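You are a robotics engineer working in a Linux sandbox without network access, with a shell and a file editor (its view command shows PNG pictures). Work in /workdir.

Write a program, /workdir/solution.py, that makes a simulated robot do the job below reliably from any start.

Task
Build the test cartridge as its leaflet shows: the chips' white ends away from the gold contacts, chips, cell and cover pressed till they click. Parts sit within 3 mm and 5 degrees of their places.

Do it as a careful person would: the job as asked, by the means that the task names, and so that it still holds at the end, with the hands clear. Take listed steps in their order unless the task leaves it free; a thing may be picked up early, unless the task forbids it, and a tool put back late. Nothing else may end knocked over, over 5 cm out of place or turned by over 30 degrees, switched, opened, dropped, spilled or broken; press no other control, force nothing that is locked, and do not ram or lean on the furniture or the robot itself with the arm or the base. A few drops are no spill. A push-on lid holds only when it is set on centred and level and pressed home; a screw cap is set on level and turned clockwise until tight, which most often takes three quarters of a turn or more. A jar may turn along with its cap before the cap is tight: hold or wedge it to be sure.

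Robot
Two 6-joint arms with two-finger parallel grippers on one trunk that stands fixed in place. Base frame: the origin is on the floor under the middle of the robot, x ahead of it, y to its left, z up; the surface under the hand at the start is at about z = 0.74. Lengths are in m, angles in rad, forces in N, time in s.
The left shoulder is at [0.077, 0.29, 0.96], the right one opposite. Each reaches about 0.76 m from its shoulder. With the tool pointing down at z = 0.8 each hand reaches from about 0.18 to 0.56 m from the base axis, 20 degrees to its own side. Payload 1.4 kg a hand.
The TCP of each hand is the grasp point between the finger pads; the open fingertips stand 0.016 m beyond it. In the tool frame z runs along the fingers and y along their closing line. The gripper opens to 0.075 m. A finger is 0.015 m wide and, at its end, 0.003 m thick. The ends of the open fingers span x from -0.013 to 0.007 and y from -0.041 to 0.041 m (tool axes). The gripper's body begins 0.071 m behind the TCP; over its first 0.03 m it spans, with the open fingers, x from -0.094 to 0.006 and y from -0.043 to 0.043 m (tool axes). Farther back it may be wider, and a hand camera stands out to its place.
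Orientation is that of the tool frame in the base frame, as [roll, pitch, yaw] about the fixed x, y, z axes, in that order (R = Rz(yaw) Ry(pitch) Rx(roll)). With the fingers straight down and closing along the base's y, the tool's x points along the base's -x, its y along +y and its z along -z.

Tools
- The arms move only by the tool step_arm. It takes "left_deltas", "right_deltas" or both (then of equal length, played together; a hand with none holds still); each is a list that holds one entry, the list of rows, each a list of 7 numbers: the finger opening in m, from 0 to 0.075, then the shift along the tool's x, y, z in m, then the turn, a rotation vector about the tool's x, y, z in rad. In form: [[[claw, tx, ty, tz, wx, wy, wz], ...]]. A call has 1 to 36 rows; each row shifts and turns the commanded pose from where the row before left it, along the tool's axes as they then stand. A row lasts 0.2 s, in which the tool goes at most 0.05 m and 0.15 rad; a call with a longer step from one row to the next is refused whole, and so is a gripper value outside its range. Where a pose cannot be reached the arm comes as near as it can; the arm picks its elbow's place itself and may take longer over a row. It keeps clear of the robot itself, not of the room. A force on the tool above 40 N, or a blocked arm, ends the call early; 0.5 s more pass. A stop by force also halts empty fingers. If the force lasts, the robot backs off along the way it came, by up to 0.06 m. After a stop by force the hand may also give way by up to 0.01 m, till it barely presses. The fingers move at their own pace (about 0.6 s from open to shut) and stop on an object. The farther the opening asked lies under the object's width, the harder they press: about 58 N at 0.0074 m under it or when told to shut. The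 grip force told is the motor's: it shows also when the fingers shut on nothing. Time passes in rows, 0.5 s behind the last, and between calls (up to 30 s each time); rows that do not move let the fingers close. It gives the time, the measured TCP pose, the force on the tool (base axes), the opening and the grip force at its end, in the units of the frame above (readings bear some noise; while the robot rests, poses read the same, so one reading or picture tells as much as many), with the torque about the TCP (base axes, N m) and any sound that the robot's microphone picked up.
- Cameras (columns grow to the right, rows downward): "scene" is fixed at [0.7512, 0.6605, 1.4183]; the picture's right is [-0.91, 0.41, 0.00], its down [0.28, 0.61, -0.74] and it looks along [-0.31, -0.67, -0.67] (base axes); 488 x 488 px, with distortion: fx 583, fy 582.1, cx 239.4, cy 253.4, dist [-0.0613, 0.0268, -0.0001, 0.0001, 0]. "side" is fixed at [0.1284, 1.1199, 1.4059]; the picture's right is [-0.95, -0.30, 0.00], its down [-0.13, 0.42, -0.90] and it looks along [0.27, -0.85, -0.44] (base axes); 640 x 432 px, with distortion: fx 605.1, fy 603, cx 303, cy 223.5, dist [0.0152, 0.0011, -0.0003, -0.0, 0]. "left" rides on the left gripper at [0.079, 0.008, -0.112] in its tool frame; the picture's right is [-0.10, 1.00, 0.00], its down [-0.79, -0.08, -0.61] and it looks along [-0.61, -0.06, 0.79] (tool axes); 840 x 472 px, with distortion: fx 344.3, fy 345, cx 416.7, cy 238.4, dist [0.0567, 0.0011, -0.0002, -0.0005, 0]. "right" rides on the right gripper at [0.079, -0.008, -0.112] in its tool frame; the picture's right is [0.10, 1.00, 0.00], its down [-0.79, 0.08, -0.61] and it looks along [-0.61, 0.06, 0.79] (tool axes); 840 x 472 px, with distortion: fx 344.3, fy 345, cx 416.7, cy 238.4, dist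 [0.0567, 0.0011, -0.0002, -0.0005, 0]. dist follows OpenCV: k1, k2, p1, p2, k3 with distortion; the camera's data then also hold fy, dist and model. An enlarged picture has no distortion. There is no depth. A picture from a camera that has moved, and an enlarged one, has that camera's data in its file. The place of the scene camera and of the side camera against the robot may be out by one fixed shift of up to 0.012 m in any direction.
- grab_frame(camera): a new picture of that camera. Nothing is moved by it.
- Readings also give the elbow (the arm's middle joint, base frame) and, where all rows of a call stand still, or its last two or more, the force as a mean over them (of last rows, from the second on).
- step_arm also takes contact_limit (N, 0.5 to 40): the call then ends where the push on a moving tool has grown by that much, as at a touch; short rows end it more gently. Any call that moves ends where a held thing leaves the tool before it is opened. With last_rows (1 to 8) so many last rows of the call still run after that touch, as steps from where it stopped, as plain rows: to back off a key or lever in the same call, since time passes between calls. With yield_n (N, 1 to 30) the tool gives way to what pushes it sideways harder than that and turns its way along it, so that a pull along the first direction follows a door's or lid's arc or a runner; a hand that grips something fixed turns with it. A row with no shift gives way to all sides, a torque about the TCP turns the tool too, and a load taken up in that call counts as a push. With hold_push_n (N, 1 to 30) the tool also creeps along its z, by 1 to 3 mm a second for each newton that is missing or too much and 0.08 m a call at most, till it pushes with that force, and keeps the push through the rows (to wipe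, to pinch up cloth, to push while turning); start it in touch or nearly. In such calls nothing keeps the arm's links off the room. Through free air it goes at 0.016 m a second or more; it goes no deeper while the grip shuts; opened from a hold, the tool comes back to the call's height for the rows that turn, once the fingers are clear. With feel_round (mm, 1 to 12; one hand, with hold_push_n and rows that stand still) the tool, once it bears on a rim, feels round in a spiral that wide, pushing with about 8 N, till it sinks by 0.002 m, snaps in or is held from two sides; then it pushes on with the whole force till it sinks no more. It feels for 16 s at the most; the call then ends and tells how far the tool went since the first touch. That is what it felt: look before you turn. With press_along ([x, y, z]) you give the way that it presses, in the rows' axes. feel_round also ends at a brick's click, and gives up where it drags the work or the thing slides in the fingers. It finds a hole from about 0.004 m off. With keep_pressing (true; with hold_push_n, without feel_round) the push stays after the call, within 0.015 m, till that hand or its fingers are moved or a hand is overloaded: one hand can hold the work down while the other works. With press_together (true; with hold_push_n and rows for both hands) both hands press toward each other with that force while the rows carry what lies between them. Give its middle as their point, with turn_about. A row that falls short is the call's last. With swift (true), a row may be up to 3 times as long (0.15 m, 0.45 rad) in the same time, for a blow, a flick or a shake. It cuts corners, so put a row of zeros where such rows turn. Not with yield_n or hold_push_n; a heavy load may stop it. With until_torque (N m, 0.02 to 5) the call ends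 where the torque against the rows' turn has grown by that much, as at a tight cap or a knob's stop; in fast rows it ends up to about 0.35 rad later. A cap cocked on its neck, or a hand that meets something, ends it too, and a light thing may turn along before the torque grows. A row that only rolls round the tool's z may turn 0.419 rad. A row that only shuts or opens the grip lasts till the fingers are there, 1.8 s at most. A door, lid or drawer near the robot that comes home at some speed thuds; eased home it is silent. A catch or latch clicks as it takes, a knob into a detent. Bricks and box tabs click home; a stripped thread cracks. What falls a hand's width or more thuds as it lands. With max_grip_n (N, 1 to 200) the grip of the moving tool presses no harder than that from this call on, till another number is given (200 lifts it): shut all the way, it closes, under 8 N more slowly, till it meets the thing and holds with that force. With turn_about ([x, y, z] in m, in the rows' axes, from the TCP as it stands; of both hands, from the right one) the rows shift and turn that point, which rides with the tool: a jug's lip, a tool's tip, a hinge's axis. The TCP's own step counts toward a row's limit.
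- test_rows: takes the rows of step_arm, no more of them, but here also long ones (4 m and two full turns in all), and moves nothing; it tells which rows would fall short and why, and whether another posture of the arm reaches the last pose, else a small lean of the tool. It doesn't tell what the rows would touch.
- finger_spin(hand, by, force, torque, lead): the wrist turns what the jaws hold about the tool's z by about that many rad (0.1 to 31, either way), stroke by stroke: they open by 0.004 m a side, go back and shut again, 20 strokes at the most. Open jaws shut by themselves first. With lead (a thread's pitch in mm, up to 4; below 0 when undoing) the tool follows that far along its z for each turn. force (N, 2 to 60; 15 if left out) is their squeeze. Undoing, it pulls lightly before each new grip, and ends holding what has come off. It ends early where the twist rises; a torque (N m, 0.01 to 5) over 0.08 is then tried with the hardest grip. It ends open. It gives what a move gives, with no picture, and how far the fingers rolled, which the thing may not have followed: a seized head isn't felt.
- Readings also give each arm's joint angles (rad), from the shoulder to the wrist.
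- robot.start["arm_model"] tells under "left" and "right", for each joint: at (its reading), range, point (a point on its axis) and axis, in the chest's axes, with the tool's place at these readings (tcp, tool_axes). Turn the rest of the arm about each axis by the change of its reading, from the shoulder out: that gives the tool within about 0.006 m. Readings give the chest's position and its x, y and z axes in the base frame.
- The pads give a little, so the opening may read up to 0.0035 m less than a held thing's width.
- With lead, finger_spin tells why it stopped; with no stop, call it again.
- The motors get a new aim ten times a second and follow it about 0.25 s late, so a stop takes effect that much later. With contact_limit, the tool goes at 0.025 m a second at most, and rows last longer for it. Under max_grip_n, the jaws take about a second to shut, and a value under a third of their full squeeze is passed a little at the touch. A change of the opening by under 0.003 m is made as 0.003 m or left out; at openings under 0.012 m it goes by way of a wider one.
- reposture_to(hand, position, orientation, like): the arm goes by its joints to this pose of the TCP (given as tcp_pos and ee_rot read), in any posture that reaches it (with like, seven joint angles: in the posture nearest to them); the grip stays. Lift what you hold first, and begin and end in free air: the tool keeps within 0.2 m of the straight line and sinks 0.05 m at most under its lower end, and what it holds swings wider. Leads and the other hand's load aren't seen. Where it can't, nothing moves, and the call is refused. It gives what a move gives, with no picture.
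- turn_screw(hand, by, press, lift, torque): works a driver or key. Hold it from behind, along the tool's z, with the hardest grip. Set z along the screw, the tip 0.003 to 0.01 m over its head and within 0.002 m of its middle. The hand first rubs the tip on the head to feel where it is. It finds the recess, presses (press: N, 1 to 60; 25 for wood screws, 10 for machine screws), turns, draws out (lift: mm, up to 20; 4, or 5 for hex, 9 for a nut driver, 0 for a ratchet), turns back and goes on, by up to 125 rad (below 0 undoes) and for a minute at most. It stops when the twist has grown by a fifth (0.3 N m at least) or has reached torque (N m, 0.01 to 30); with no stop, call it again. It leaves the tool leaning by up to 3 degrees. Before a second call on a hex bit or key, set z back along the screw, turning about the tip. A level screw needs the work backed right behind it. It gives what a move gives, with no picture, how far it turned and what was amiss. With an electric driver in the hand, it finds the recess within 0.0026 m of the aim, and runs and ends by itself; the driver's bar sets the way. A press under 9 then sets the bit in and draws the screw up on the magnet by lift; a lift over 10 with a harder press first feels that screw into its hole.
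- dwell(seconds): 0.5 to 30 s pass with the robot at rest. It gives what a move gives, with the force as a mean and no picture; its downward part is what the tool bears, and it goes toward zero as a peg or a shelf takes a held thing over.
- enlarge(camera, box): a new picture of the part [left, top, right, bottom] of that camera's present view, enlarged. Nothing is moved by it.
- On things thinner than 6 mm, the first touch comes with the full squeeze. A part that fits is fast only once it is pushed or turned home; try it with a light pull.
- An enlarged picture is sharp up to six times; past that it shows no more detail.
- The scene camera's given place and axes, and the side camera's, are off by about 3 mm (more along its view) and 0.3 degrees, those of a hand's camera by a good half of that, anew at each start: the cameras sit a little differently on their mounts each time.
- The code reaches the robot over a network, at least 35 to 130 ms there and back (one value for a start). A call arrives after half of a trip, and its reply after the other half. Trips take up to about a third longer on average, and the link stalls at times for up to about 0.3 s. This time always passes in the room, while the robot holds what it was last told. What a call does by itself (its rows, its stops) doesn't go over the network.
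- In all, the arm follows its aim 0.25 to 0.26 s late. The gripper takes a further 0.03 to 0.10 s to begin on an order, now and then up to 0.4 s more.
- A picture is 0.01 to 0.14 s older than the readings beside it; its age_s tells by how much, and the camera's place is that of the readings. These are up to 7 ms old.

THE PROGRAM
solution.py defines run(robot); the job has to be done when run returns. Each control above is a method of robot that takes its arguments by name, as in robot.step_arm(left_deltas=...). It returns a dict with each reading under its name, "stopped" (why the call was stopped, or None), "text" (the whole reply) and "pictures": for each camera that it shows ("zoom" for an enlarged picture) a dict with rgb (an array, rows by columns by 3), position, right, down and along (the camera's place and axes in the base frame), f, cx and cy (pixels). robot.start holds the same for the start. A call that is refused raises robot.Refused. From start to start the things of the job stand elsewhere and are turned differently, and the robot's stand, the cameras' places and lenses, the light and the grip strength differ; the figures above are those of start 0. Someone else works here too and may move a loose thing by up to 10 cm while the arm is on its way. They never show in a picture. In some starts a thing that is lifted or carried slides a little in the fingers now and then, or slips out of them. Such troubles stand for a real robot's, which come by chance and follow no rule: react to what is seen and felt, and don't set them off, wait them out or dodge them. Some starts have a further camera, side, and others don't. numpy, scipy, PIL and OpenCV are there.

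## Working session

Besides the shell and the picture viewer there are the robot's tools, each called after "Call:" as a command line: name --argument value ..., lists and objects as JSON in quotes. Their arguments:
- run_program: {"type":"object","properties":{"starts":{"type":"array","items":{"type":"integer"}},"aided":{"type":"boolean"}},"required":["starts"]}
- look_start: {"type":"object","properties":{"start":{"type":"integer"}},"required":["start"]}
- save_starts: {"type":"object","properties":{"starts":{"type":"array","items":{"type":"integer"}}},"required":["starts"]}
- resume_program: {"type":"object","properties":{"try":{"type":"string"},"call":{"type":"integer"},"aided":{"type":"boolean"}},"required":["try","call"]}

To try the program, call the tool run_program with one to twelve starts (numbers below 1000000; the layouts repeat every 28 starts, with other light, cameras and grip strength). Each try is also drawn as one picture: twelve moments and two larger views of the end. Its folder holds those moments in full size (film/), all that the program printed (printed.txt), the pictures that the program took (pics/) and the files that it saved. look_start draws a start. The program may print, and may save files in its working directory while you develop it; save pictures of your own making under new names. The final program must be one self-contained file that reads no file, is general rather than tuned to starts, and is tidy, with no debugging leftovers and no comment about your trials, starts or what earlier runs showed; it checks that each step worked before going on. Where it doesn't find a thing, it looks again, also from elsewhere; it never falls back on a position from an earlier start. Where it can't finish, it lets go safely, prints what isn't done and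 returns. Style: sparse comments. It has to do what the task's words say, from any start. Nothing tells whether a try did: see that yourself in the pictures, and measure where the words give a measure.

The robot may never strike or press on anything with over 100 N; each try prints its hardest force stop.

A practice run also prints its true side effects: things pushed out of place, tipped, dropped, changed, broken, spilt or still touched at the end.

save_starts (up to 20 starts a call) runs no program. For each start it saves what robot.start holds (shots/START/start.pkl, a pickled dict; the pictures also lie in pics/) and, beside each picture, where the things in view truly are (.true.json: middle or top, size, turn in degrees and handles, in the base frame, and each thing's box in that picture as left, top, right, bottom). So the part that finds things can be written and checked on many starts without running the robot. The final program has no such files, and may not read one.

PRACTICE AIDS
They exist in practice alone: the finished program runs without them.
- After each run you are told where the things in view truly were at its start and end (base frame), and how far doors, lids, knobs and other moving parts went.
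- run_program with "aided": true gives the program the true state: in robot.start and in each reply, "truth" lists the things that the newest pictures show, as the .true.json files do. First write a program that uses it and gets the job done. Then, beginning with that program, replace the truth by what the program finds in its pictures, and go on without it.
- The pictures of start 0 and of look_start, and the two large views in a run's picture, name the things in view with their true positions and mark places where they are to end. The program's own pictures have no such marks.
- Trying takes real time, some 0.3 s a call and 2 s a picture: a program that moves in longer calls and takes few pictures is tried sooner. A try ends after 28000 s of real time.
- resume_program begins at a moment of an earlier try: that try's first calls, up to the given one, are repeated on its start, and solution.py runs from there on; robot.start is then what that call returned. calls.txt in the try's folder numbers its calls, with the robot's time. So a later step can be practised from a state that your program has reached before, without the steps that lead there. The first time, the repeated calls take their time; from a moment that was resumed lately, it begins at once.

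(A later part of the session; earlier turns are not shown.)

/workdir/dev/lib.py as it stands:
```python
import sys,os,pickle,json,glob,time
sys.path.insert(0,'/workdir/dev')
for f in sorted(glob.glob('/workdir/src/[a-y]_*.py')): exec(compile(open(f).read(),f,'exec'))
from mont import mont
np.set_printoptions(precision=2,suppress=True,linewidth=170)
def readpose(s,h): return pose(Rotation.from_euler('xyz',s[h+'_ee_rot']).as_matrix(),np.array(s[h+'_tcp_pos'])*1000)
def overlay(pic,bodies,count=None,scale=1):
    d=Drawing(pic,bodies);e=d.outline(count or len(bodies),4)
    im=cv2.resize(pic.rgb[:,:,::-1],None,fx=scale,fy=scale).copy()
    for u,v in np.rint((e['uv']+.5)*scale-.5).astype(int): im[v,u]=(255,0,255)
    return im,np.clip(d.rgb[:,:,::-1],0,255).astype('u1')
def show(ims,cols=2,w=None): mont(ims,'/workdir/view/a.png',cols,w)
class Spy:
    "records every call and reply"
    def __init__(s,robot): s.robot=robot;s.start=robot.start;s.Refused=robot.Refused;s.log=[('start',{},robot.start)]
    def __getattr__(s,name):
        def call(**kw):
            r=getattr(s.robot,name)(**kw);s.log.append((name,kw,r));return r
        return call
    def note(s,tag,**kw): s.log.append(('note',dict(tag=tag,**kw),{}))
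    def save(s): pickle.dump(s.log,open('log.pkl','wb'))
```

```bash
cd /workdir && cat src/b_vision.py src/d_arm.py
```

```text
# ---------------------------------------------------------------- polygon models

def ring(x, y, r, z, n=12, start=0):
    a = start * DEG + np.arange(n) * 2 * np.pi / n
    return np.c_[x + r * np.cos(a), y + r * np.sin(a), np.full(n, z)]


def rect(x0, x1, y0, y1, z):
    (x0, x1), (y0, y1) = sorted((x0, x1)), sorted((y0, y1))
    return np.array([[x0, y0, z], [x1, y0, z], [x1, y1, z], [x0, y1, z]], float)


class Shape:
    """Coloured quads. A quad's weight tells how far its edges are trusted; 0 only hides."""

    METAL = (150, 145, 135)  # mirrors its surroundings, so it may look lighter or darker than them

    def __init__(self):
        self.quads, self.colours, self.weights, self.below = [], [], [], 0

    def face(self, P, colour, weight=1.0):
        for k in range(1, len(P) - 1, 2):
            self.quads.append(np.array([P[0], P[k], P[k + 1], P[min(k + 2, len(P) - 1)]], float))
            self.colours.append(colour)
            self.weights.append(weight)

    def walls(self, low, high, colour, weight=0.5):
        for k in range(len(low)):
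            self.face([low[k - 1], low[k], high[k], high[k - 1]], colour, weight)

    def loft(self, low, high, colour, weight=0.5):
        self.walls(low, high, colour, weight)
        self.face(high, colour, weight)
        self.face(low[::-1], colour, weight)

    def box(self, x0, x1, y0, y1, z0, z1, colour, weight=0.5):
        self.loft(rect(x0, x1, y0, y1, z0), rect(x0, x1, y0, y1, z1), colour, weight)

    def patch(self, x0, x1, y0, y1, z, colour, weight=1.0):
        self.face(rect(x0, x1, y0, y1, z), colour, weight)

    def ground(self):
        """The quads so far are drawn behind what sinks a little into them."""
        self.below = len(self.quads)

    def done(self):
        self.quads = np.array(self.quads)
        self.setback = np.where(np.arange(len(self.quads)) < self.below, 1.05, 1)
        self.colours = np.array(self.colours, np.float32)
        self.weights = np.array(self.weights, float)
        self.shiny = (self.colours == self.METAL).all(1)
        return self


# ---------------------------------------------------------------- pictures and model fitting

class Picture:
    """A picture without distortion, and its camera's pose T."""

    def __init__(self, rgb, fx, fy, cx, cy, T):
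        self.rgb, self.fx, self.fy, self.cx, self.cy, self.T = rgb, fx, fy, cx, cy, T
        self.h, self.w = rgb.shape[:2]
        self.camera, self.anchored = None, False

    @classmethod
    def of(cls, p):
        fx, fy, rgb = p["f"], p.get("fy", p["f"]), np.ascontiguousarray(p["rgb"])
        if p.get("dist") is not None:
            K = np.array([[fx, 0, p["cx"]], [0, fy, p["cy"]], [0, 0, 1]])
            crop = 1 + max(0, p["dist"][0]) * 0.8 * (p["cx"] ** 2 + p["cy"] ** 2) / fx ** 2
            fx, fy = fx * crop, fy * crop
            maps = cv2.initUndistortRectifyMap(K, np.array(p["dist"], float), None,
                                               K * [crop, crop, 1], rgb.shape[1::-1], cv2.CV_32F)
            rgb = cv2.remap(rgb, *maps, cv2.INTER_CUBIC, borderMode=cv2.BORDER_REPLICATE)
        U, _, V = np.linalg.svd(np.array([p["right"], p["down"], p["along"]], float).T)
        return cls(rgb, fx, fy, p["cx"], p["cy"], pose(U @ V, np.array(p["position"]) * 1000))

    def pixels(self, C):
        z = np.maximum(C[..., 2], 1e-3)
        return np.stack([self.cx + self.fx * C[..., 0] / z, self.cy + self.fy * C[..., 1] / z], -1)

    def project(self, P):
        return self.pixels(apply(inv(self.T), P))

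    def shows(self, P, border=0):
        uv = self.project(P)
        return ((uv >= border) & (uv <= [self.w - 1 - border, self.h - 1 - border])).all(-1)

    def rays(self, uv):
        uv = np.asarray(uv, float)
        d = np.stack([(uv[..., 0] - self.cx) / self.fx, (uv[..., 1] - self.cy) / self.fy,
                      np.ones(uv.shape[:-1])], -1)
        return d @ self.T[:3, :3].T

    def on_level(self, uv, z):
        d = self.rays(uv)
        return self.T[:3, 3] + d * ((z - self.T[2, 3]) / np.minimum(d[..., 2], -1e-3))[..., None]

    def cut(self, low, high, scale=1.0):
        """The part between two pixel corners, made smaller by scale; None if there is none."""
        u0, v0 = np.clip(low, 0, [self.w, self.h]).astype(int)
        u1, v1 = np.clip(high, 0, [self.w, self.h]).astype(int)
        w, h = int((u1 - u0) * scale), int((v1 - v0) * scale)
        if min(w, h) < 12:
            return None
        su, sv = w / (u1 - u0), h / (v1 - v0)
        rgb = cv2.resize(self.rgb[v0:v1, u0:u1], (w, h), interpolation=cv2.INTER_AREA)
        return Picture(rgb, self.fx * su, self.fy * sv, (self.cx - u0 + 0.5) * su - 0.5,
                       (self.cy - v0 + 0.5) * sv - 0.5, self.T)


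def spread(counts):
    """For counts [2, 3]: owners [0, 0, 1, 1, 1] and ranks [0, 1, 0, 1, 2]."""
    owner = np.repeat(np.arange(len(counts)), counts)
    return owner, np.arange(len(owner)) - (np.cumsum(counts) - counts)[owner]


class Drawing:
    """What a picture's camera should see of bodies, each a (shape, pose)."""

    BACKDROP = (175, 170, 160)

    def __init__(self, pic, bodies):
        self.pic = pic
        view = inv(pic.T)
        Q = np.concatenate([apply(view @ T, s.quads) for s, T in bodies])
        body, _ = spread(np.array([len(s.quads) for s, _ in bodies]))
        n = np.cross(Q[:, 2] - Q[:, 0], Q[:, 3] - Q[:, 1])
        n /= np.linalg.norm(n, axis=1, keepdims=True) + 1e-12
        far = (n * Q[:, 0]).sum(1)
        uv = pic.pixels(Q)
        behind = (Q[..., 2] < 5).any(1)
        inside = ((uv.max(1) > 0) & (uv.min(1) < [pic.w, pic.h])).all(1)
        keep = (far < -1e-6) & (Q[..., 2] > 5).any(1) & (inside | behind)
        self.Q, self.body = Q[keep], body[keep]
        self.weight = np.concatenate([s.weights for s, _ in bodies])[keep]
        self.shiny = np.append(np.concatenate([s.shiny for s, _ in bodies])[keep], False)
        light = np.where(self.shiny[:-1], 0.8, 0.66 + 0.34 * np.clip(n[keep] @ pic.T[2, :3], -0.3, 1))
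        colours = np.concatenate([s.colours for s, _ in bodies])[keep] * light[:, None]
        self.colours = np.vstack([colours, self.BACKDROP]).astype(np.float32)
        top = np.where(behind, 0, np.ceil(uv[..., 1].min(1)))[keep]
        bottom = np.where(behind, pic.h, np.floor(uv[..., 1].max(1)))[keep]
        far *= np.concatenate([s.setback for s, _ in bodies])
        self.ids, self.nearness = self.fill(n[keep] / far[keep, None], top, bottom)
        self.rgb = self.colours[self.ids]

    def fill(self, planes, top, bottom):
        pic = self.pic
        top = np.clip(top, 0, pic.h).astype(int)
        bottom = np.clip(bottom, -1, pic.h - 1).astype(int)
        quad, v = spread(np.maximum(bottom - top + 1, 0))
        v = v + top[quad]
        y = (v - pic.cy) / pic.fy
        sides = np.cross(self.Q, np.roll(self.Q, -1, 1))[quad]
        a, b = sides[..., 0], sides[..., 1] * y[:, None] + sides[..., 2]
        x = -b / np.where(np.abs(a) < 1e-12, 1e-12, a) * pic.fx + pic.cx
        real = np.abs(sides).sum(-1) > 1e-9
        left = np.ceil(np.where(real & (a <= -1e-12), x, 0).max(1).clip(0, pic.w)).astype(int)
        right = np.where(real & (a > -1e-12), x, pic.w).min(1).clip(-1, pic.w - 1)
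        row, u = spread(np.maximum(np.floor(right).astype(int) - left + 1, 0))
        plane = planes[quad]
        start = plane[:, 0] * (left - pic.cx) / pic.fx + plane[:, 1] * y + plane[:, 2]
        near = start[row] + (plane[:, 0] / pic.fx)[row] * u
        at = (v * pic.w + left)[row] + u
        nearest = np.zeros(pic.h * pic.w)
        np.maximum.at(nearest, at, near)
        won = near >= nearest[at]
        ids = np.full(pic.h * pic.w, -1)
        ids[at[won]] = quad[row[won]]
        return ids.reshape(pic.h, pic.w), nearest.reshape(pic.h, pic.w)

    def shows(self, count):
        """Where the first count bodies are seen."""
        return np.append(self.body < count, False)[self.ids]

    def hands(self, border):
        """One over the depth of the hands at and round each pixel; 0 away from them."""
        near = np.where(np.append(self.weight == 0, False)[self.ids], self.nearness, 0)
        return cv2.dilate(near.astype("f4"), np.ones((2 * border + 1,) * 2))

    def outline(self, count, step):
        """Points along the visible edges of the first count bodies."""
        pic = self.pic
        quads = np.flatnonzero((self.body < count) & (self.weight > 0.01))
        quad, corner = np.repeat(quads, 4), np.tile(np.arange(4), len(quads))
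        A, B = self.Q[quad, corner], self.Q[quad, (corner + 1) % 4]
        t0, t1 = np.zeros(len(A)), np.ones(len(A))
        for wall in ([pic.fx, 0, pic.cx - 4], [-pic.fx, 0, pic.w - 5 - pic.cx],
                     [0, pic.fy, pic.cy - 4], [0, -pic.fy, pic.h - 5 - pic.cy]):
            a, b = A @ wall, B @ wall
            t = a / np.where(np.abs(a - b) < 1e-9, 1e-9, a - b)
            t0 = np.where(a < 0, np.where(b < 0, 2, np.maximum(t0, t)), t0)
            t1 = np.where(b < 0, np.minimum(t1, t), t1)
        A, B = A + (B - A) * t0[:, None], A + (B - A) * t1[:, None]
        along = pic.pixels(B) - pic.pixels(A)
        length = np.where(t1 > t0, np.linalg.norm(along, axis=1), 0)
        counts = np.where(length > 1.5, np.ceil(np.minimum(length / step, 60)), 0).astype(int)
        edge, k = spread(counts)
        s = (k + 0.5) / counts[edge]
        s = s * A[edge, 2] / (s * A[edge, 2] + (1 - s) * B[edge, 2])
        C = A[edge] + (B - A)[edge] * s[:, None]
        normal = along[edge][:, ::-1] * [-1, 1] / length[edge, None]
        uv = pic.pixels(C)
        inner, outer = (self.ids[tuple(np.rint(uv + d * normal).astype(int).T[::-1])]
                        for d in (-0.9, 0.9))
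        contrast = np.abs(self.colours[inner] - self.colours[outer]).max(1)
        ok = (inner == quad[edge]) & (contrast > 12)
        either_way = (self.shiny[inner] | self.shiny[outer]) & (self.colours[outer].max(1) > 40) \
            & (self.colours[inner].max(1) > 40)
        weight = self.weight[quad[edge]] * np.minimum(1, 0.3 + length[edge] / step) / (1 + either_way)
        return dict(C=C[ok], uv=uv[ok], normal=normal[ok], either_way=either_way[ok], weight=weight[ok])


def profiles(image, uv, normal, reach):
    """The change of colour across edges, from -reach to reach pixels off them."""
    at = (uv[:, None] + normal[:, None] * np.arange(-reach - 1, reach + 2)[:, None]).astype("f4")
    line = cv2.remap(image, at[..., 0], at[..., 1], cv2.INTER_LINEAR,
                     borderMode=cv2.BORDER_REPLICATE)
    return line[:, 2:] - line[:, :-2]


def match_edges(pic, moving, others, reach, step=9):
    """For points on the moving bodies' edges: how like the picture is at each offset."""
    drawing = Drawing(pic, moving + others)
    e = drawing.outline(len(moving), step)
    ok = drawing.hands(4)[tuple(np.rint(e["uv"]).astype(int).T[::-1])] * e["C"][:, 2] < 1
    e = {k: v[ok] for k, v in e.items()}
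    if ok.sum() < 4:
        return None
    window = np.exp(-0.5 * (np.arange(-4, 5) / 2.2) ** 2).astype("f4")
    model = profiles(cv2.GaussianBlur(drawing.rgb, (0, 0), 1.1), e["uv"], e["normal"], 4)
    seen = profiles(cv2.GaussianBlur(pic.rgb.astype("f4"), (0, 0), 0.8), e["uv"], e["normal"],
                    reach + 4)
    slide = np.lib.stride_tricks.sliding_window_view
    strength = np.einsum("nkc,k->n", model ** 2, window)[:, None] + 1e-3
    common = np.einsum("ndck,nkc->nd", slide(seen, 9, 1), model * window[:, None])
    energy = slide((seen ** 2).sum(2), 9, 1) @ window
    common[e["either_way"]] = np.abs(common[e["either_way"]])
    e["like"] = common / np.sqrt(strength * (energy + 0.03 * strength + 150))
    e["P"] = apply(pic.T, e["C"])
    (x, y, z), (nu, nv) = e["C"].T, e["normal"].T * [[pic.fx], [pic.fy]]
    e["pull"] = np.c_[nu / z, nv / z, -(nu * x + nv * y) / z ** 2] @ pic.T[:3, :3].T
    return e


def best_offsets(like, guess, width):
    """The best match near each guessed offset, between pixels, and how good it is."""
    reach = like.shape[1] // 2
    near = np.exp(-0.5 * ((np.arange(-reach, reach + 1) - guess[:, None]) / width) ** 2)
    peak = np.zeros(like.shape, bool)
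    peak[:, 1:-1] = (like[:, 1:-1] >= like[:, :-2]) & (like[:, 1:-1] > like[:, 2:])
    merit = np.where(peak, np.maximum(like, 0) ** 2 * near, 0)
    rows, k = np.arange(len(like)), merit.argmax(1).clip(1, 2 * reach - 1)
    a, b, c = like[rows, k - 1], like[rows, k], like[rows, k + 1]
    offset = k - reach + (0.5 * (a - c) / np.minimum(a - 2 * b + c, -1e-6)).clip(-0.6, 0.6)
    return offset, np.where(merit[rows, k] > 1e-4, b, 0)


class Fit:
    """A pose T found in pictures. score: the share of its edges that are there."""

    def __init__(self, T, score=0.0, points=0, cov=None):
        self.T, self.score, self.points = T, score, points
        self.cov = np.eye(6) * 1e4 if cov is None else cov

    def sure(self, score=0.5, points=25):
        return self.score >= score and self.points >= points


def variance(xy, z, lean, yaw):
    return np.diag(np.array([xy, xy, z, lean, lean, yaw], float) ** 2)


def fit_pose(pics, parts, T, cov, others, radii, prior=None):
    """Moves rigidly joined parts, each (shape, pose in T), till their edges lie on the pictures'.

    cov is the spread of the pose about prior (T if left out), radii the search width per round.
    """
    prior = T if prior is None else prior
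    stiffness, rng = np.linalg.inv(cov), np.random.default_rng(0)
    reach, fit = 12, Fit(T)
    for radius in radii:
        moving = [(s, T @ at) for s, at in parts]
        corners = np.concatenate([apply(at, s.quads.reshape(-1, 3)) for s, at in moving])
        found = []
        for pic in pics:
            C = apply(inv(pic.T), corners)
            size = pic.fx / max(60, norm(T[:3, 3] - pic.T[:3, 3]))
            scale = min(1, (reach - 1) / (radius * size))
            uv, border = pic.pixels(C), (reach + 6) / scale
            if C[:, 2].min() < 5:
                uv = np.array([[0, 0], [pic.w, pic.h]])
            part = pic.cut(uv.min(0) - border, uv.max(0) + border, scale)
            e = part and match_edges(part, moving, others, reach)
            if e:
                found.append(e)
        if not found:
            fit = Fit(T)
            continue
        P, pull, like, weight = (np.concatenate([e[k] for e in found])
                                 for k in ("P", "pull", "like", "weight"))
        J = np.c_[pull, np.cross(P - T[:3, 3], pull) * DEG]
        to_prior = gap(T, prior)
        d = coarse_step(J, like, weight, stiffness, to_prior, radius, rng)
        for width in (2.0, 1.5, 1.0, 1.0):
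            offset, good = best_offsets(like, J @ d, width * 1.5)
            w = weight * (good.clip(0.4, 1) - 0.4) / 0.6 / (1 + ((offset - J @ d) / width) ** 2) ** 2
            trust = 3 * min(1, 150 / max(w.sum(), 1))
            H = trust * (J.T * w) @ J + stiffness
            d = np.linalg.solve(H, trust * (J.T * w) @ offset + stiffness @ to_prior)
        T = nudged(T, d)
        hit = (good.clip(0.4, 0.8) - 0.4) / 0.4 * np.exp(-0.5 * ((offset - J @ d) / 1.5) ** 2)
        fit = Fit(T, (hit * weight).sum() / weight.sum(), int((hit > 0.5).sum()), np.linalg.inv(H))
    return fit


def coarse_step(J, like, weight, stiffness, to_prior, radius, rng):
    """Searches at random for the nudge that puts most edges on a match."""
    pick = rng.permutation(len(J))[:400]
    J, like, weight = J[pick], np.maximum(like[pick], 0) ** 2, weight[pick] / weight[pick].sum()
    reach, rows = like.shape[1] // 2, np.arange(len(J))
    widest = min(reach, 1.5 * radius * np.median(np.linalg.norm(J[:, :3], axis=1)))
    cov = np.linalg.inv(stiffness + (J.T * weight) @ J / (0.35 * widest) ** 2)
    root = np.linalg.cholesky(cov)
    seeds = np.zeros((1, 6))
    for size, blur in ((1, 1.6), (0.45, 1.1), (0.2, 0.7), (0.1, 0.5)):
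        table = np.pad(cv2.GaussianBlur(like, (9, 1), blur), ((0, 0), (1, 1)))
        tries = seeds[rng.integers(len(seeds), size=500)] + size * rng.normal(size=(500, 6)) @ root.T
        tries = np.vstack([seeds, tries])
        k = np.rint(tries @ J.T).clip(-reach - 1, reach + 1).astype(int) + reach + 1
        off = tries - to_prior
        merit = table[rows, k] @ weight - 0.002 * ((off @ stiffness) * off).sum(1)
        seeds = tries[np.argsort(-merit)[:12]]
    return seeds[0]


# ---------------------------------------------------------------- the robot

class Link:
    """The robot's controls and its latest readings."""

    def __init__(self, robot):
        self.robot, self.readings, self.clicks = robot, dict(robot.start), 0

    def call(self, control, **arguments):
        reply = getattr(self.robot, control)(**arguments)
        self.readings.update(reply)
        self.clicks += bool(re.search("heard:.*(snap|click)", reply["text"]))
        return reply


class Camera:
    def __init__(self, link, name):
        self.link, self.name = link, name
        self.lens = link.robot.start["pictures"][name]
        self.first = Picture.of(self.lens)

    def shoot(self, T, focus=None):
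        """A picture from pose T: all of the view, or enlarged round the points in focus."""
        if focus is None:
            shot = self.link.call("grab_frame", camera=self.name)["pictures"][self.name]
        else:
            C = apply(inv(T), focus)
            xy = (C[:, :2] / np.maximum(C[:, 2:], 20)).clip(-1.5, 1.5)
            if self.lens.get("dist") is not None:
                xy *= 1 + self.lens["dist"][0] * (xy ** 2).sum(1, keepdims=True)
            uv = xy * self.lens["f"] + [self.lens["cx"], self.lens["cy"]]
            size = np.array([self.first.w, self.first.h])
            half = size / 2 * np.clip((np.ptp(uv, axis=0) / size).max(), 1 / 6, 0.99)
            middle = ((uv.min(0) + uv.max(0)) / 2).clip(half, size - half)
            box = np.r_[middle - half, middle + half].round(1).tolist()
            shot = self.link.call("enlarge", camera=self.name, box=box)["pictures"]["zoom"]
        pic = Picture.of(shot)
        pic.T, pic.camera = T, self.name
        return pic


class ArmError:
    """A Gaussian process over the arm's postures for how far the tool is from its reading."""

    PLAY = 0.12

    def __init__(self, hand):
        self.hand, self.sightings = hand, []

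    def features(self, T):
        q = joints_for(self.hand, T)
        if np.isnan(q).any():
            q = joints_for(self.hand, shift(*(0.1 * ([60, 300 * HANDS[self.hand], 960] - T[:3, 3]))) @ T)
        q = np.nan_to_num(q)
        _, points, axes = forward(self.hand, q)
        J = np.c_[np.cross(axes, T[:3, 3] - points) * DEG, axes].T
        lever = np.linalg.norm(T[:2, 3] - points[:, :2], axis=1) / 400
        tool = np.kron(np.diag([2.0, 2.0]), T[:3, :3])
        frame = np.diag([8, 8, 4, 0.3, 0.3, 0.6])
        frame[:2, 5] = np.array([-T[1, 3], T[0, 3] - 500]) * 0.6 * DEG
        return q, J, np.c_[0.7 * J, 0.7 * (J * lever)[:, 1:4], tool, frame]

    @staticmethod
    def kernel(a, b):
        near = np.exp(-0.5 * ((a[0] - b[0]) ** 2).sum() / 0.7 ** 2)
        return a[2] @ b[2].T + near * 0.25 ** 2 * a[1] @ b[1].T

    def learn(self, read, true, cov):
        f = self.features(read)
        noise = cov + self.PLAY ** 2 * f[1] @ f[1].T + variance(0.2, 0.2, 0.05, 0.05)
        kept = [s for s in self.sightings if norm(s[0][0] - f[0]) > 0.08
                or np.trace(s[2]) < 0.5 * np.trace(noise)]
        self.sightings = kept[-29:] + [(f, gap(read, true), noise)]
        self.inverse = np.linalg.inv(np.block([
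            [self.kernel(a[0], b[0]) + a[2] * (a is b) for b in self.sightings] for a in self.sightings]))

    def at(self, T):
        """The error to expect at the reading T, and its covariance."""
        f = self.features(T)
        cov = self.kernel(f, f) + self.PLAY ** 2 * f[1] @ f[1].T
        if not self.sightings:
            return np.zeros(6), cov
        K = np.hstack([self.kernel(f, s[0]) for s in self.sightings])
        gain = K @ self.inverse
        return gain @ np.concatenate([s[1] for s in self.sightings]), cov - gain @ K.T


class Arm:
    """T is where the tool truly is, as far as known; aim is the pose last commanded."""

    def __init__(self, link, hand):
        self.link, self.hand = link, hand
        self.camera, self.error = Camera(link, hand), ArmError(hand)
        self.aim = self.T = self.read()
        self.claw = self.width()
        self.mount = inv(self.T) @ self.camera.first.T
        self.drift = np.zeros(6)  # the error to expect over the kit

    def reading(self, name):
        return self.link.readings[f"{self.hand}_{name}"]

    def read(self):
        R = Rotation.from_euler("xyz", self.reading("ee_rot")).as_matrix()
        return pose(R, np.array(self.reading("tcp_pos")) * 1000)

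    def width(self):
        return self.reading("gripper_width") * 1000

    def lift_force(self):
        return self.reading("wrist_force")[2]

    def shoot(self, focus=None):
        """A picture from the hand's camera, taken anew if the arm was still creeping."""
        before = self.read()
        for _ in range(4):
            pic = self.camera.shoot(self.T @ self.mount, focus)
            if norm(gap(before, self.read())) < 0.6:
                break
            self.link.call("dwell", seconds=0.6)
            self.T, before = nudged(self.T, gap(before, self.read())), self.read()
        return pic

    def calibrate(self):
        """Finds how the camera sits on the hand from the fingertips in its picture."""
        pic = self.camera.shoot(self.mount, lattice((-8, 8, -48, 48, -20, 20), 100))
        fit = fit_pose([pic], finger_bodies(np.eye(4), self.width(), 1), np.eye(4),
                       variance(1.6, 1.6, 0.1, 0.1), [], (5, 2, 1, 0.5))
        if fit.sure():
            self.mount = inv(fit.T) @ self.mount

    def ease(self, T):
        read = turn(*-self.drift[3:]) @ T
        read[..., :3, 3] = T[..., :3, 3] - self.drift[:3]
        return ease(self.hand, read)

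    def inward(self):
        """The level direction from the tool to the shoulder."""
        way = np.r_[[60, 300 * HANDS[self.hand]] - self.T[:2, 3], 0]
        return way / norm(way)

    def doubt(self):
        return self.error.at(self.read())[1]

    def seen_at(self, T, cov):
        self.error.learn(self.read(), T, cov)
        self.T = T
        self.drift = self.error.at(tool_pose((500, 100 * HANDS[self.hand], 800), 0, 20))[0]

    def reading_for(self, T):
        return nudged(T, -self.error.at(nudged(T, -self.error.at(T)[0]))[0])

    def follow(self, path, claw=None, **options):
        """Moves through true poses, one a row."""
        self.claw = self.claw if claw is None else claw
        first, last = gap(self.T, self.aim), gap(path[-1], self.reading_for(path[-1]))
        aims = [nudged(T, first + (last - first) * (k + 1) / len(path)) for k, T in enumerate(path)]
        return self.command(aims, **options)

    def settle(self, aim, back):
        """Comes to an aim from the same side each time, so that the joints' play repeats."""
        aside = np.cross(self.inward(), [0, 0, 4]) + [0, 0, 3]
        start = shift(*back) @ aim
        rise = [shift(*back) @ self.aim] if gap(self.aim, start)[:3] @ back > 0 else []
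        return self.command(rise + [shift(*aside) @ start, start, start, aim])

    def push(self, d, steps=1, **options):
        return self.command([shift(*np.multiply(d, (k + 1) / steps)) @ self.aim for k in range(steps)],
                            **options)

    def command(self, aims, **options):
        rows, before = [], self.read()
        play = gap(before, self.T) - self.error.at(before)[0]
        for target in aims:
            for T in between(self.aim, target, 48, 8.3):
                d = inv(self.aim) @ T
                step = np.r_[(d[:3, 3] / 1000).round(4), rotvec(d).round(3)]
                rows.append([round(float(np.clip(self.claw, 0, 75)) / 1000, 4), *step.tolist()])
                self.aim = self.aim @ pose(rot(step[3:]), step[:3] * 1000)
        for k in range(0, len(rows), 36):
            reply = self.link.call("step_arm", **{f"{self.hand}_deltas": [rows[k:k + 36]]}, **options)
            if reply["stopped"]:
                self.aim = self.read()
                break
        play *= np.exp(-(norm(gap(before, self.read())[:3]) / 25) ** 2)
        self.T = nudged(self.read(), self.error.at(self.read())[0] + play)
        return reply

    def go(self, T, claw=None, step=25, **options):
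        return self.follow(between(self.T, T, step, 7), claw, **options)

    def grip(self, claw, **options):
        self.claw = claw
        return self.command([self.aim], **options)
```

```bash
cd /workdir && cat src/a_geom.py; cat dev/plantest.py; cat dev/off.py; cat build.sh; cat dev/dbg.py
```

```text
"""Builds the test cartridge: board, three big chips, logic chip, coin cell, cover.

Lengths are in mm inside this file. Every thing has a small polygon model; fitting these
models to the edges in the pictures tells where the things and the hands truly are.
"""
import itertools
import re

import cv2
import numpy as np
from scipy.spatial import cKDTree
from scipy.spatial.transform import Rotation

DEG = np.pi / 180
HANDS = {"left": 1, "right": -1}


# ---------------------------------------------------------------- poses

def pose(R=None, p=(0, 0, 0)):
    T = np.eye(4)
    if R is not None:
        T[:3, :3] = R
    T[:3, 3] = p
    return T


def shift(x=0, y=0, z=0):
    return pose(p=(x, y, z))


def rot(v):
    return cv2.Rodrigues(np.asarray(v, float))[0]


def turn(x=0, y=0, z=0):
    return pose(rot(np.array([x, y, z]) * DEG))


def rotvec(T):
    return Rotation.from_matrix(T[:3, :3]).as_rotvec()


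def inv(T):
    return pose(T[:3, :3].T, -T[:3, :3].T @ T[:3, 3])


def apply(T, P):
    return np.asarray(P, float) @ T[:3, :3].T + T[:3, 3]


def nudged(T, d):
    """T shifted by d[:3] and turned about its own origin by d[3:] degrees, in outer axes."""
    return pose(rot(np.asarray(d[3:]) * DEG) @ T[:3, :3], T[:3, 3] + d[:3])


def gap(A, B):
    """The nudge that takes A to B."""
    return np.r_[B[:3, 3] - A[:3, 3], rotvec(B @ inv(A)) / DEG]


def norm(v):
    return float(np.linalg.norm(v))


def heading(T):
    return np.arctan2(T[1, 0] - T[0, 1], T[0, 0] + T[1, 1]) / DEG


def tilt(T):
    return np.arccos(np.clip(T[2, 2], -1, 1)) / DEG


def levelled(T):
    return nudged(T, np.r_[0, 0, 0, np.cross(np.sign(T[2, 2]) * T[:3, 2], [0, 0, 1]) / DEG])


def tool_pose(p, yaw=0, lean=0):
    """Fingers down, closing level; a positive lean points them away from the hand's camera."""
    return shift(*p) @ turn(z=yaw) @ turn(y=180 - lean)


def between(A, B, step, angle):
    d = gap(A, B)
    n = max(1, int(np.ceil(max(norm(d[:3]) / step, norm(d[3:]) / angle))))
    return [nudged(A, d * k / n) for k in range(1, n + 1)]


# ---------------------------------------------------------------- boxes

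def lattice(box, step):
    """Points through a box (x0, x1, y0, y1, z0, z1), its corners among them."""
    axes = [np.linspace(a, b, int(np.ceil((b - a) / step)) + 1) for a, b in np.reshape(box, (3, 2))]
    return np.array(list(itertools.product(*axes)))


def solids_at(T, boxes):
    return [(inv(T @ shift(*(b[::2] + b[1::2]) / 2)), (b[1::2] - b[::2]) / 2)
            for b in np.array(boxes, float)]


def clearance(clouds, solids):
    """How far each cloud of points stays from the solids. A gap in height counts 2.5 times."""
    P = np.moveaxis(clouds, -1, 0).reshape(3, -1).astype("f4")
    least = np.full(P.shape[1], 99, "f4")
    for T, half in solids:
        x, y, z = np.abs(T[:3, :3].astype("f4") @ P + T[:3, 3:].astype("f4")) - half[:, None].astype("f4")
        least = np.minimum(least, np.maximum(np.maximum(x, y), 2.5 * z))
    return least.reshape(clouds.shape[:-1]).min(-1)


# ---------------------------------------------------------------- arm kinematics

JOINT_LOW = np.array([-2.583, -1.536, 0.035, -1.536, 0.035, -2.059])
JOINT_HIGH = np.array([3.019, 2.059, 3.054, 1.536, 3.107, 2.059])
JOINT_ZERO = np.array([0, 0, np.pi / 2, np.pi / 2, np.pi / 2, 0])
WRIST = np.array([-44, 0, -166.3, 1])  # in the tool's frame


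def forward(hand, q):
    """The tool's pose, and a point and the axis of each joint."""
    s = HANDS[hand]
    points = np.array([[60, 0, 960], [80, 0, 960], [80, 0, 1224], [325, 0, 1284],
                       [325, 0, 1210], [325, 0, 1210]]) + [0, 300.0 * s, 0]
    axes = np.array([[0, 0, -s], [0, 1, 0], [0, 1, 0], [0, 1, 0], [s, 0, 0], [0, 0, s]], float)
    T, P, A = np.eye(4), [], []
    for p, a, angle in zip(points, axes, q - JOINT_ZERO):
        P.append(apply(T, p))
        A.append(T[:3, :3] @ a)
        R = rot(a * angle)
        T = T @ pose(R, p - R @ p)
    return T @ tool_pose((281, 300 * s, 1043.7)), np.array(P), np.array(A)


def joints_for(hand, T):
    """Joint angles for one tool pose or a stack of them; NaN where it is out of reach."""
    s = HANDS[hand]
    x, y, z = T[..., :3, 0], T[..., :3, 1], T[..., :3, 2]
    w = T[..., :3, :] @ WRIST - [60, 300 * s, 960]
    swing = np.arctan2(w[..., 1], w[..., 0])
    across = np.stack([-np.sin(swing), np.cos(swing), 0 * swing], -1)
    pitch = np.arctan2(-z[..., 0] * np.cos(swing) - z[..., 1] * np.sin(swing), -z[..., 2])
    side = np.arcsin(np.clip((z * across).sum(-1), -1, 1))
    spin = np.arctan2(-(x * across).sum(-1), (y * across).sum(-1))
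    out = np.hypot(w[..., 0], w[..., 1]) - 20 + 74 * np.sin(pitch)
    up = w[..., 2] + 74 * np.cos(pitch)
    upper, fore = 264, np.hypot(245, 60)
    c = (out ** 2 + up ** 2 - upper ** 2 - fore ** 2) / (2 * upper * fore)
    bend = np.arccos(np.where(np.abs(c) < 1, c, np.nan))
    q2 = np.arctan2(out, up) - np.arctan2(fore * np.sin(bend), upper + fore * np.cos(bend))
    q3 = bend + np.arctan2(60, 245)
    q4 = (pitch - q2 - q3) % (2 * np.pi) - np.pi
    return np.stack([-s * swing, q2, q3, q4, np.pi / 2 + s * side, s * spin], -1)


def ease(hand, T):
    """How far (rad) the arm stays from its joint limits and from being stretched out."""
    q = joints_for(hand, T)
    room = np.minimum(q - JOINT_LOW, JOINT_HIGH - q).min(-1)
    return np.nan_to_num(np.minimum(room, 0.6 * (q[..., 2] - 0.5)), nan=-1)


from lib import *
def truth_of(n):
    out={}
    for f in glob.glob(f'/workdir/shots/{n}/pics/*.true.json'):
        for t in json.load(open(f))['things']: out[t['name']]=t
    return out
KINDS={'cartridge board':BOARD,'logic chip':LOGIC_CHIP,'coin cell':CELL,'cartridge cover':COVER,**{k.name:k for k in BIG_CHIPS}}
def truth_pose(t):
    k=KINDS[t['name']];c=np.array(t['centre'])*1000
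    return shift(*c)@turn(z=t['yaw']+90)@turn(x=180 if t['tilt']>90 else 0)@shift(z=-k.top/2)
def truth_kit(t):
    c=np.array(t['coin cell']['centre'])*1000;return shift(c[0]+45,c[1]+195,751)
class Rob:
    def __init__(s,n): s.start=pickle.load(open(f'/workdir/shots/{n}/start.pkl','rb'))
def desc(G): 
    lean=np.arcsin(np.clip(G[2,0],-1,1))/DEG
    return 'yaw%4d lean%4d'%(np.arctan2(-G[0,1],G[1,1])/DEG,-lean)
if __name__=='__main__':
  for n in map(int,sys.argv[1:]):
    t=truth_of(n);S=Scene(Link(Rob(n)));S.kit=truth_kit(t);pl=Planner(S)
    S.parts=[Part(SHELL,S.seat(SHELL))]+[Part(k,truth_pose(t[m])) for m,k in KINDS.items()]
    for step in STEPS[1:]:
        for k in step:
            t0=time.time();p=S.part(k);out='%2d %-13s'%(n,k.name)
            for it in range(3):
                tot=pl.pick(p);h=min(tot,key=lambda h:tot[h].min());g=tot[h].argmin()
                out+=' PICK %s %.1f w%d %s'%(h[0],tot[h][g],k.widths[g],desc(p.T@k.grips[g]))
                if not np.isfinite(tot[h][g]): out+=' FAIL';break
                a=S.arms[h];a.T=p.T@k.grips[g];S.link.readings[h+'_gripper_width']=(k.widths[g]-1)/1000;p.put(p.T,a)
                d=pl.seat_cost(h,p,pl.present_grip(p))[0];v,place=pl.place_to_lay(p)
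                if not np.isfinite(min(d,v)):
                    h2=[x for x in HANDS if x!=h][0];H,g=pl.meeting(p,h2)
                    if H is None: out+=' NO MEETING';break
                    out+=' MEET %s'%apply(H,k.middle).astype(int);h=h2
                    a=S.arms[h];a.T=H@k.grips[g];S.link.readings[h+'_gripper_width']=(k.widths[g]-1)/1000;p.put(H,a)
                    d=pl.seat_cost(h,p,pl.present_grip(p))[0];v,place=pl.place_to_lay(p)
                if d<v+4: out+=' SEAT %s %.1f w%d %s'%(h[0],d,k.widths[g],desc(S.seat(k)@k.grips[g]));break
                out+=' LAY %s %d'%(place[:2,3].astype(int),heading(place));p.put(place)
            p.put(S.seat(k));p.built=True
            if k.presses and np.isfinite(d): h,T,w=pl.press(p,a);out+=' PRESS %s %s s%d'%(h[0],desc(T),norm((T@WRIST-p.T[:,3])[:2]))
            print(out,'(%.1fs)'%(time.time()-t0),flush=True)
"offline: a Builder restored from a saved state"
from lib import *
exec(open('/workdir/dev/dbg.py').read().split('_DUMP = False')[0].split('@_wrap(Link')[0])
src=open('/workdir/dev/dbg.py').read()
exec(src[src.index('_KINDS ='):src.index('def _trace')])
def desc(G):
    lean=np.arcsin(np.clip(G[2,0],-1,1))/DEG
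    return 'yaw%4d lean%4d'%(np.arctan2(-G[0,1],G[1,1])/DEG,-lean)
def restore(folder,call): return _restore(None,folder,call)
np.set_printoptions(precision=2,suppress=True,linewidth=170)
def load(path):
    d=pickle.load(open(path,'rb'));p=Picture.__new__(Picture);p.__dict__.update(d['pic']);d['pic']=p
    if p.rgb.ndim<3: p.rgb=cv2.imdecode(p.rgb,1)[:,:,::-1].copy()
    return d
def scene_of(d):
    st=d['state'];S=Scene.__new__(Scene);S.kit=st['kit'];S.fastened=[_KINDS[n] for n in st.get('fastened',[])];S.doubtful=[];S.lost={};S.parts=[];S.arms={}
    for h,(T,w) in st['arms'].items():
        a=Arm.__new__(Arm);a.hand=h;a.T=T;a.width=lambda w=w:w;S.arms[h]=a
    for n,T,b,h in st['parts']:
        p=Part(_KINDS[n],T);p.built=b;p.put(T,h and S.arms[h]);S.parts.append(p)
    part=min([p for p in S.parts if p.kind.name==d['name']] or [Part(_KINDS[d['name']],d['T'])],key=lambda p:norm(gap(p.T,d['T']))) if 'name' in d else None
    return S,part
def others_of(st,but=None):
    B=[(KIT,st['kit'])]+[(_KINDS[n].shape,T) for n,T,b,h in st['parts'] if n!=but]
    for T,w in st['arms'].values(): B+=finger_bodies(T,w)+[(PALM,T)]
    return B
def refit(d,shape=None,T=None,spread=2,turning=4):
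    k=_KINDS[d['name']];m=shift(*k.middle);T=d['T'] if T is None else T
    f=fit_pose([d['pic']],[(shape or k.shape,inv(m))],T@m,variance(spread,spread,turning,turning),others_of(d['state'],d['name']),[r for r in (12,6,3) if r<=2.5*spread]+[1.5,.8,.5]);f.T=f.T@inv(m);return f
__all__=[k for k in list(globals()) if not k.startswith('__')]
#!/bin/bash
# build.sh [final | extra tail file]: makes solution.py
cd /workdir
cat src/[a-y]_*.py > solution.py
[ "$1" = final ] || cat dev/dbg.py $1 >> solution.py
python -c "import ast;ast.parse(open('solution.py').read())" && wc -l solution.py


# ======== development tail: tracing
import time as _time, pickle as _pickle, traceback as _tb
np.set_printoptions(precision=1, suppress=True, linewidth=200)
_S = dict(calls=0, k=0, t0=_time.time(), depth=0, b=None)
_print = print
def _p(*a): _print(f"[{_S['calls']:3d}]" + '  ' * _S['depth'], *a, file=open('log.txt', 'a'))
def print(*a): _p(*a); _print(f"[{_S['calls']}]", *a)
def _overlay(pic, bodies):
    d = Drawing(pic, bodies); e = d.outline(len(bodies), 4); im = pic.rgb[:, :, ::-1].copy()
    for u, v in np.rint(e['uv']).astype(int): im[v, u] = (255, 0, 255)
    return im
def _snap(pic, tag, extra=()):
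    sc = _S['b'].scene; im = _overlay(pic, sc.bodies() + list(extra))
    cv2.putText(im, f"{_S['calls']} {tag}", (5, 22), 0, .7, (255, 0, 255), 2)
    _S['k'] += 1; cv2.imwrite(f"o{_S['calls']:03d}_{_S['k'] % 10}.jpg", im)
def _dump(tag, **kw):
    _pickle.dump({k: (dict(v.__dict__, rgb=cv2.imencode('.jpg', v.rgb[:, :, ::-1], [1, 95])[1]) if isinstance(v, Picture) else v) for k, v in kw.items()}, open(f"d{_S['calls']:03d}_{tag}.pkl", 'wb'))
def _state():
    sc = _S['b'].scene
    return dict(kit=sc.kit, fastened=[k.name for k in sc.fastened], parts=[(p.kind.name, p.T, p.built, p.arm and p.arm.hand) for p in sc.parts], arms={h: (a.T, a.width()) for h, a in sc.arms.items()})
def _wrap(cls, name):
    def deco(f):
        old = getattr(cls, name)
        setattr(cls, name, lambda self, *a, **k: f(old, self, *a, **k))
    return deco
def _desc(T): return f"{T[:3,3]} yaw {heading(T) if T[2,2]>0 else np.arctan2(-T[0,1],T[1,1])/DEG:.0f} tilt {tilt(T):.0f}"
@_wrap(Link, 'call')
def _(old, self, control, **kw):
    t = _time.time(); r = old(self, control, **kw); _S['calls'] += 1; _S[control] = _S.get(control, 0) + _time.time() - t
    for l in r['text'].split('\n'):
        if l.startswith('heard'): _p('***', l)
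    if control == 'dwell': _p('DWELL')
    if r.get('stopped'): _p('STOP', r['stopped'][:90])
    return r
@_wrap(Builder, '__init__')
def _(old, self, robot): _S['b'] = self; old(self, robot)
@_wrap(Arm, 'calibrate')
def _(old, self):
    m = self.mount; old(self); _p('mount', self.hand, self.mount[:3, 3] - m[:3, 3])
@_wrap(Scene, 'find_kit')
def _(old, self, pic):
    old(self, pic); _p('kit', None if self.kit is None else _desc(self.kit) + ' %.1f' % heading(self.kit))
_fit = fit_pose
def fit_pose(*a, **k):
    _S['fit'] = _fit(*a, **k); return _S['fit']
@_wrap(Scene, 'look')
def _(old, self, arm, focus=None, on_board=False):
    T = arm.T; pic = old(self, arm, focus, on_board); f = _S['fit']; d = gap(T, arm.T); _S['look'] = f; _S['pic'] = _S['wide'] = pic
    if focus is None and (not f.sure(.6) or norm(d[:3]) > 5) or f.points > 25 and not f.sure(.5) or norm(d[:3]) > 4 and focus is not None:
        _p('look', arm.hand, 'wide' if focus is None else 'zoom', d, '%.2f' % f.score, f.points); _snap(pic, 'look')
    return pic
@_wrap(Scene, 'fit')
def _(old, self, *a):
    _S['pfit'] = old(self, *a); return _S['pfit']
@_wrap(Scene, 'find')
def _(old, self, part, pic, spread, turning):
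    T = part.T; st = _state(); ok = old(self, part, pic, spread, turning); f = _S['pfit']; _S['pic'] = pic
    if not f.sure(.62) or norm(gap(T, f.T)[:3]) > 4 or norm(gap(T, f.T)[3:]) > 6:
        _p('find', part.kind.name, ok, gap(T, f.T), '%.2f' % f.score, f.points); _snap(pic, 'find', [(part.kind.shape, part.T)])
    _dump('find', pic=pic, state=st, name=part.kind.name, T=T, spread=spread, turning=turning, result=(f.T, f.score, f.points))
    return ok
@_wrap(Scene, 'read_chip')
def _(old, self, part, pic, spread, turning):
    T, k = part.T, part.kind; _dump('read', pic=pic, state=_state(), name=k.name, T=T, spread=spread, turning=turning); ok = old(self, part, pic, spread, turning)
    if not ok or k is not part.kind or norm(gap(T, part.T)) > 5: _p('read', ok, k.name, '->', part.kind.name, gap(T, part.T)); _snap(pic, 'read')
    return ok
@_wrap(Scene, 'identify')
def _(old, self, pic, kinds, spot):
    t = _time.time(); st = _state(); ok = old(self, pic, kinds, spot)
    _p('identify', kinds[0].name, spot, ok, '(%.1fs)' % (_time.time() - t)); _snap(pic, 'identify')
    _dump('ident', pic=pic, state=st, kinds=[k.name for k in kinds], spot=spot)
    return ok
@_wrap(Scene, 'add')
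def _(old, self, part): old(self, part); _p('FOUND', part.kind.name, _desc(part.T))
@_wrap(Scene, 'search')
def _(old, self, arm, kinds, patience):
    _p('search', arm.hand, _desc(arm.T)); old(self, arm, kinds, patience); _S['pic'] = _S['wide']; _snap(_S['pic'], 'searched')
    _dump('wide', pic=_S['pic'], state=_state())
@_wrap(Builder, 'home')
def _(old, self, arm, now, target, marks, back, tolerance, observe):
    log = []
    def obs():
        observe(); log.append(gap(target(), now()))
    try: return old(self, arm, now, target, marks, back, tolerance, obs)
    finally:
        _p('home', len(log), ' '.join(str(g[:3]) for g in log[:-1]), log[-1] if log else '', 'look %.2f' % _S['look'].score); _snap(_S['pic'], 'home')
@_wrap(Builder, 'misfit')
def _(old, self, part):
    m = old(self, part)
    if m[0] < 8 and m != _S.get('m'): _p('misfit', np.array(m), gap(self.scene.seat(part.kind), part.T)); _snap(_S['pic'], 'misfit')
    _S['m'] = m
    return m
@_wrap(Builder, 'close_on')
def _(old, self, arm, part, G, width, back):
    _p('close', arm.hand, 'w', width, _desc(part.T @ G))
    try: old(self, arm, part, G, width, back)
    finally: _p('gripped %.1f' % arm.width(), gap(part.T @ G, arm.T)); _snap(_S['pic'], 'gripped')
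@_wrap(Builder, 'bear_down')
def _(old, self, arm, part, force):
    log, push = [], arm.push
    def p(*a, **k):
        r = push(*a, **k); log.append(str(np.array(arm.reading('wrist_force')).round())); return r
    arm.push = p; f0 = np.array(arm.reading('wrist_force')).round(); T0 = arm.T
    try: old(self, arm, part, force); ok = part.clicked
    finally: del arm.push
    _p('bear', ok, f0, *log, 'grip %.0f' % arm.reading('grip_force'), _desc(T0))
_KINDS = {k.name: k for k in sum(STEPS, []) + [UNREAD_CHIP]}
def _save():
    b = _S['b']; sc = b.scene
    if _S.get('saved') == _S['calls']: return
    _S['saved'] = _S['calls']
    if not _S.get('start'): _S['start'] = 1; _pickle.dump(b.link.robot.start if not _S.get('resumed') else _S['resumed'], open('start.pkl', 'wb'))
    _pickle.dump(dict(kit=sc.kit, fastened=[k.name for k in sc.fastened], parked=[a.hand for a in b.parked], readings={k: v for k, v in b.link.readings.items() if k != 'pictures'},
        parts=[(p.kind.name, p.lying, p.built, p.arm and p.arm.hand, p.held) for p in sc.parts],
        arms={h: dict(T=a.T, aim=a.aim, claw=a.claw, mount=a.mount, drift=a.drift, err=dict(a.error.__dict__)) for h, a in sc.arms.items()}), open(f"s{_S['calls']:03d}.pkl", 'wb'))
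def _restore(robot, folder, call):
    class R:
        start = _pickle.load(open(f'/workdir/runs/{folder}/start.pkl', 'rb'))
        def __getattr__(s, n): return getattr(robot, n)
    _S['resumed'] = R.start; b = Builder(R()); st = _pickle.load(open(f'/workdir/runs/{folder}/s{call:03d}.pkl', 'rb')); sc = b.scene
    b.link.readings.update(st['readings']); sc.kit = st['kit']; sc.fastened = [_KINDS[n] for n in st.get('fastened', [])]; b.parked = {b.arms[h] for h in st['parked']}; _S['calls'] = call
    for h, d in st['arms'].items():
        a = b.arms[h]; a.error.__dict__.update(d.pop('err')); a.__dict__.update(d); a.drift = np.r_[a.drift, 0, 0, 0][:6]
    for name, T, built, h, held in st['parts']:
        p = Part(_KINDS[name], T); p.built, p.arm, p.held = built, h and b.arms[h], held
        (sc.fastened.append(p.kind) if built and p.kind.presses else sc.parts.append(p))
    return b
def _trace(name):
    @_wrap(Builder, name)
    def _(old, self, *a, **k):
        _save(); part = a[0] if a and isinstance(a[0], Part) else None
        _p(name.upper(), *([part.kind.name, _desc(part.T)] if part else []), 't=%.0f real=%.0f' % (self.link.readings['time_s'], _time.time() - _S['t0'])); _S['depth'] += 1
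        try: return old(self, *a, **k)
        finally:
            _S['depth'] -= 1
for _n in ('inspect', 'pick', 'lay_down', 'hand_over', 'insert', 'press', 'recover', 'set_aside'): _trace(_n)
_DUMP = False
_run = run
def run(robot):
    try: _run(robot)
    finally: _p('real %.0f' % (_time.time() - _S['t0']), {k: round(_S.get(k, 0)) for k in ('step_arm', 'enlarge', 'grab_frame')}, 'cpu %.0f' % _time.process_time())
```

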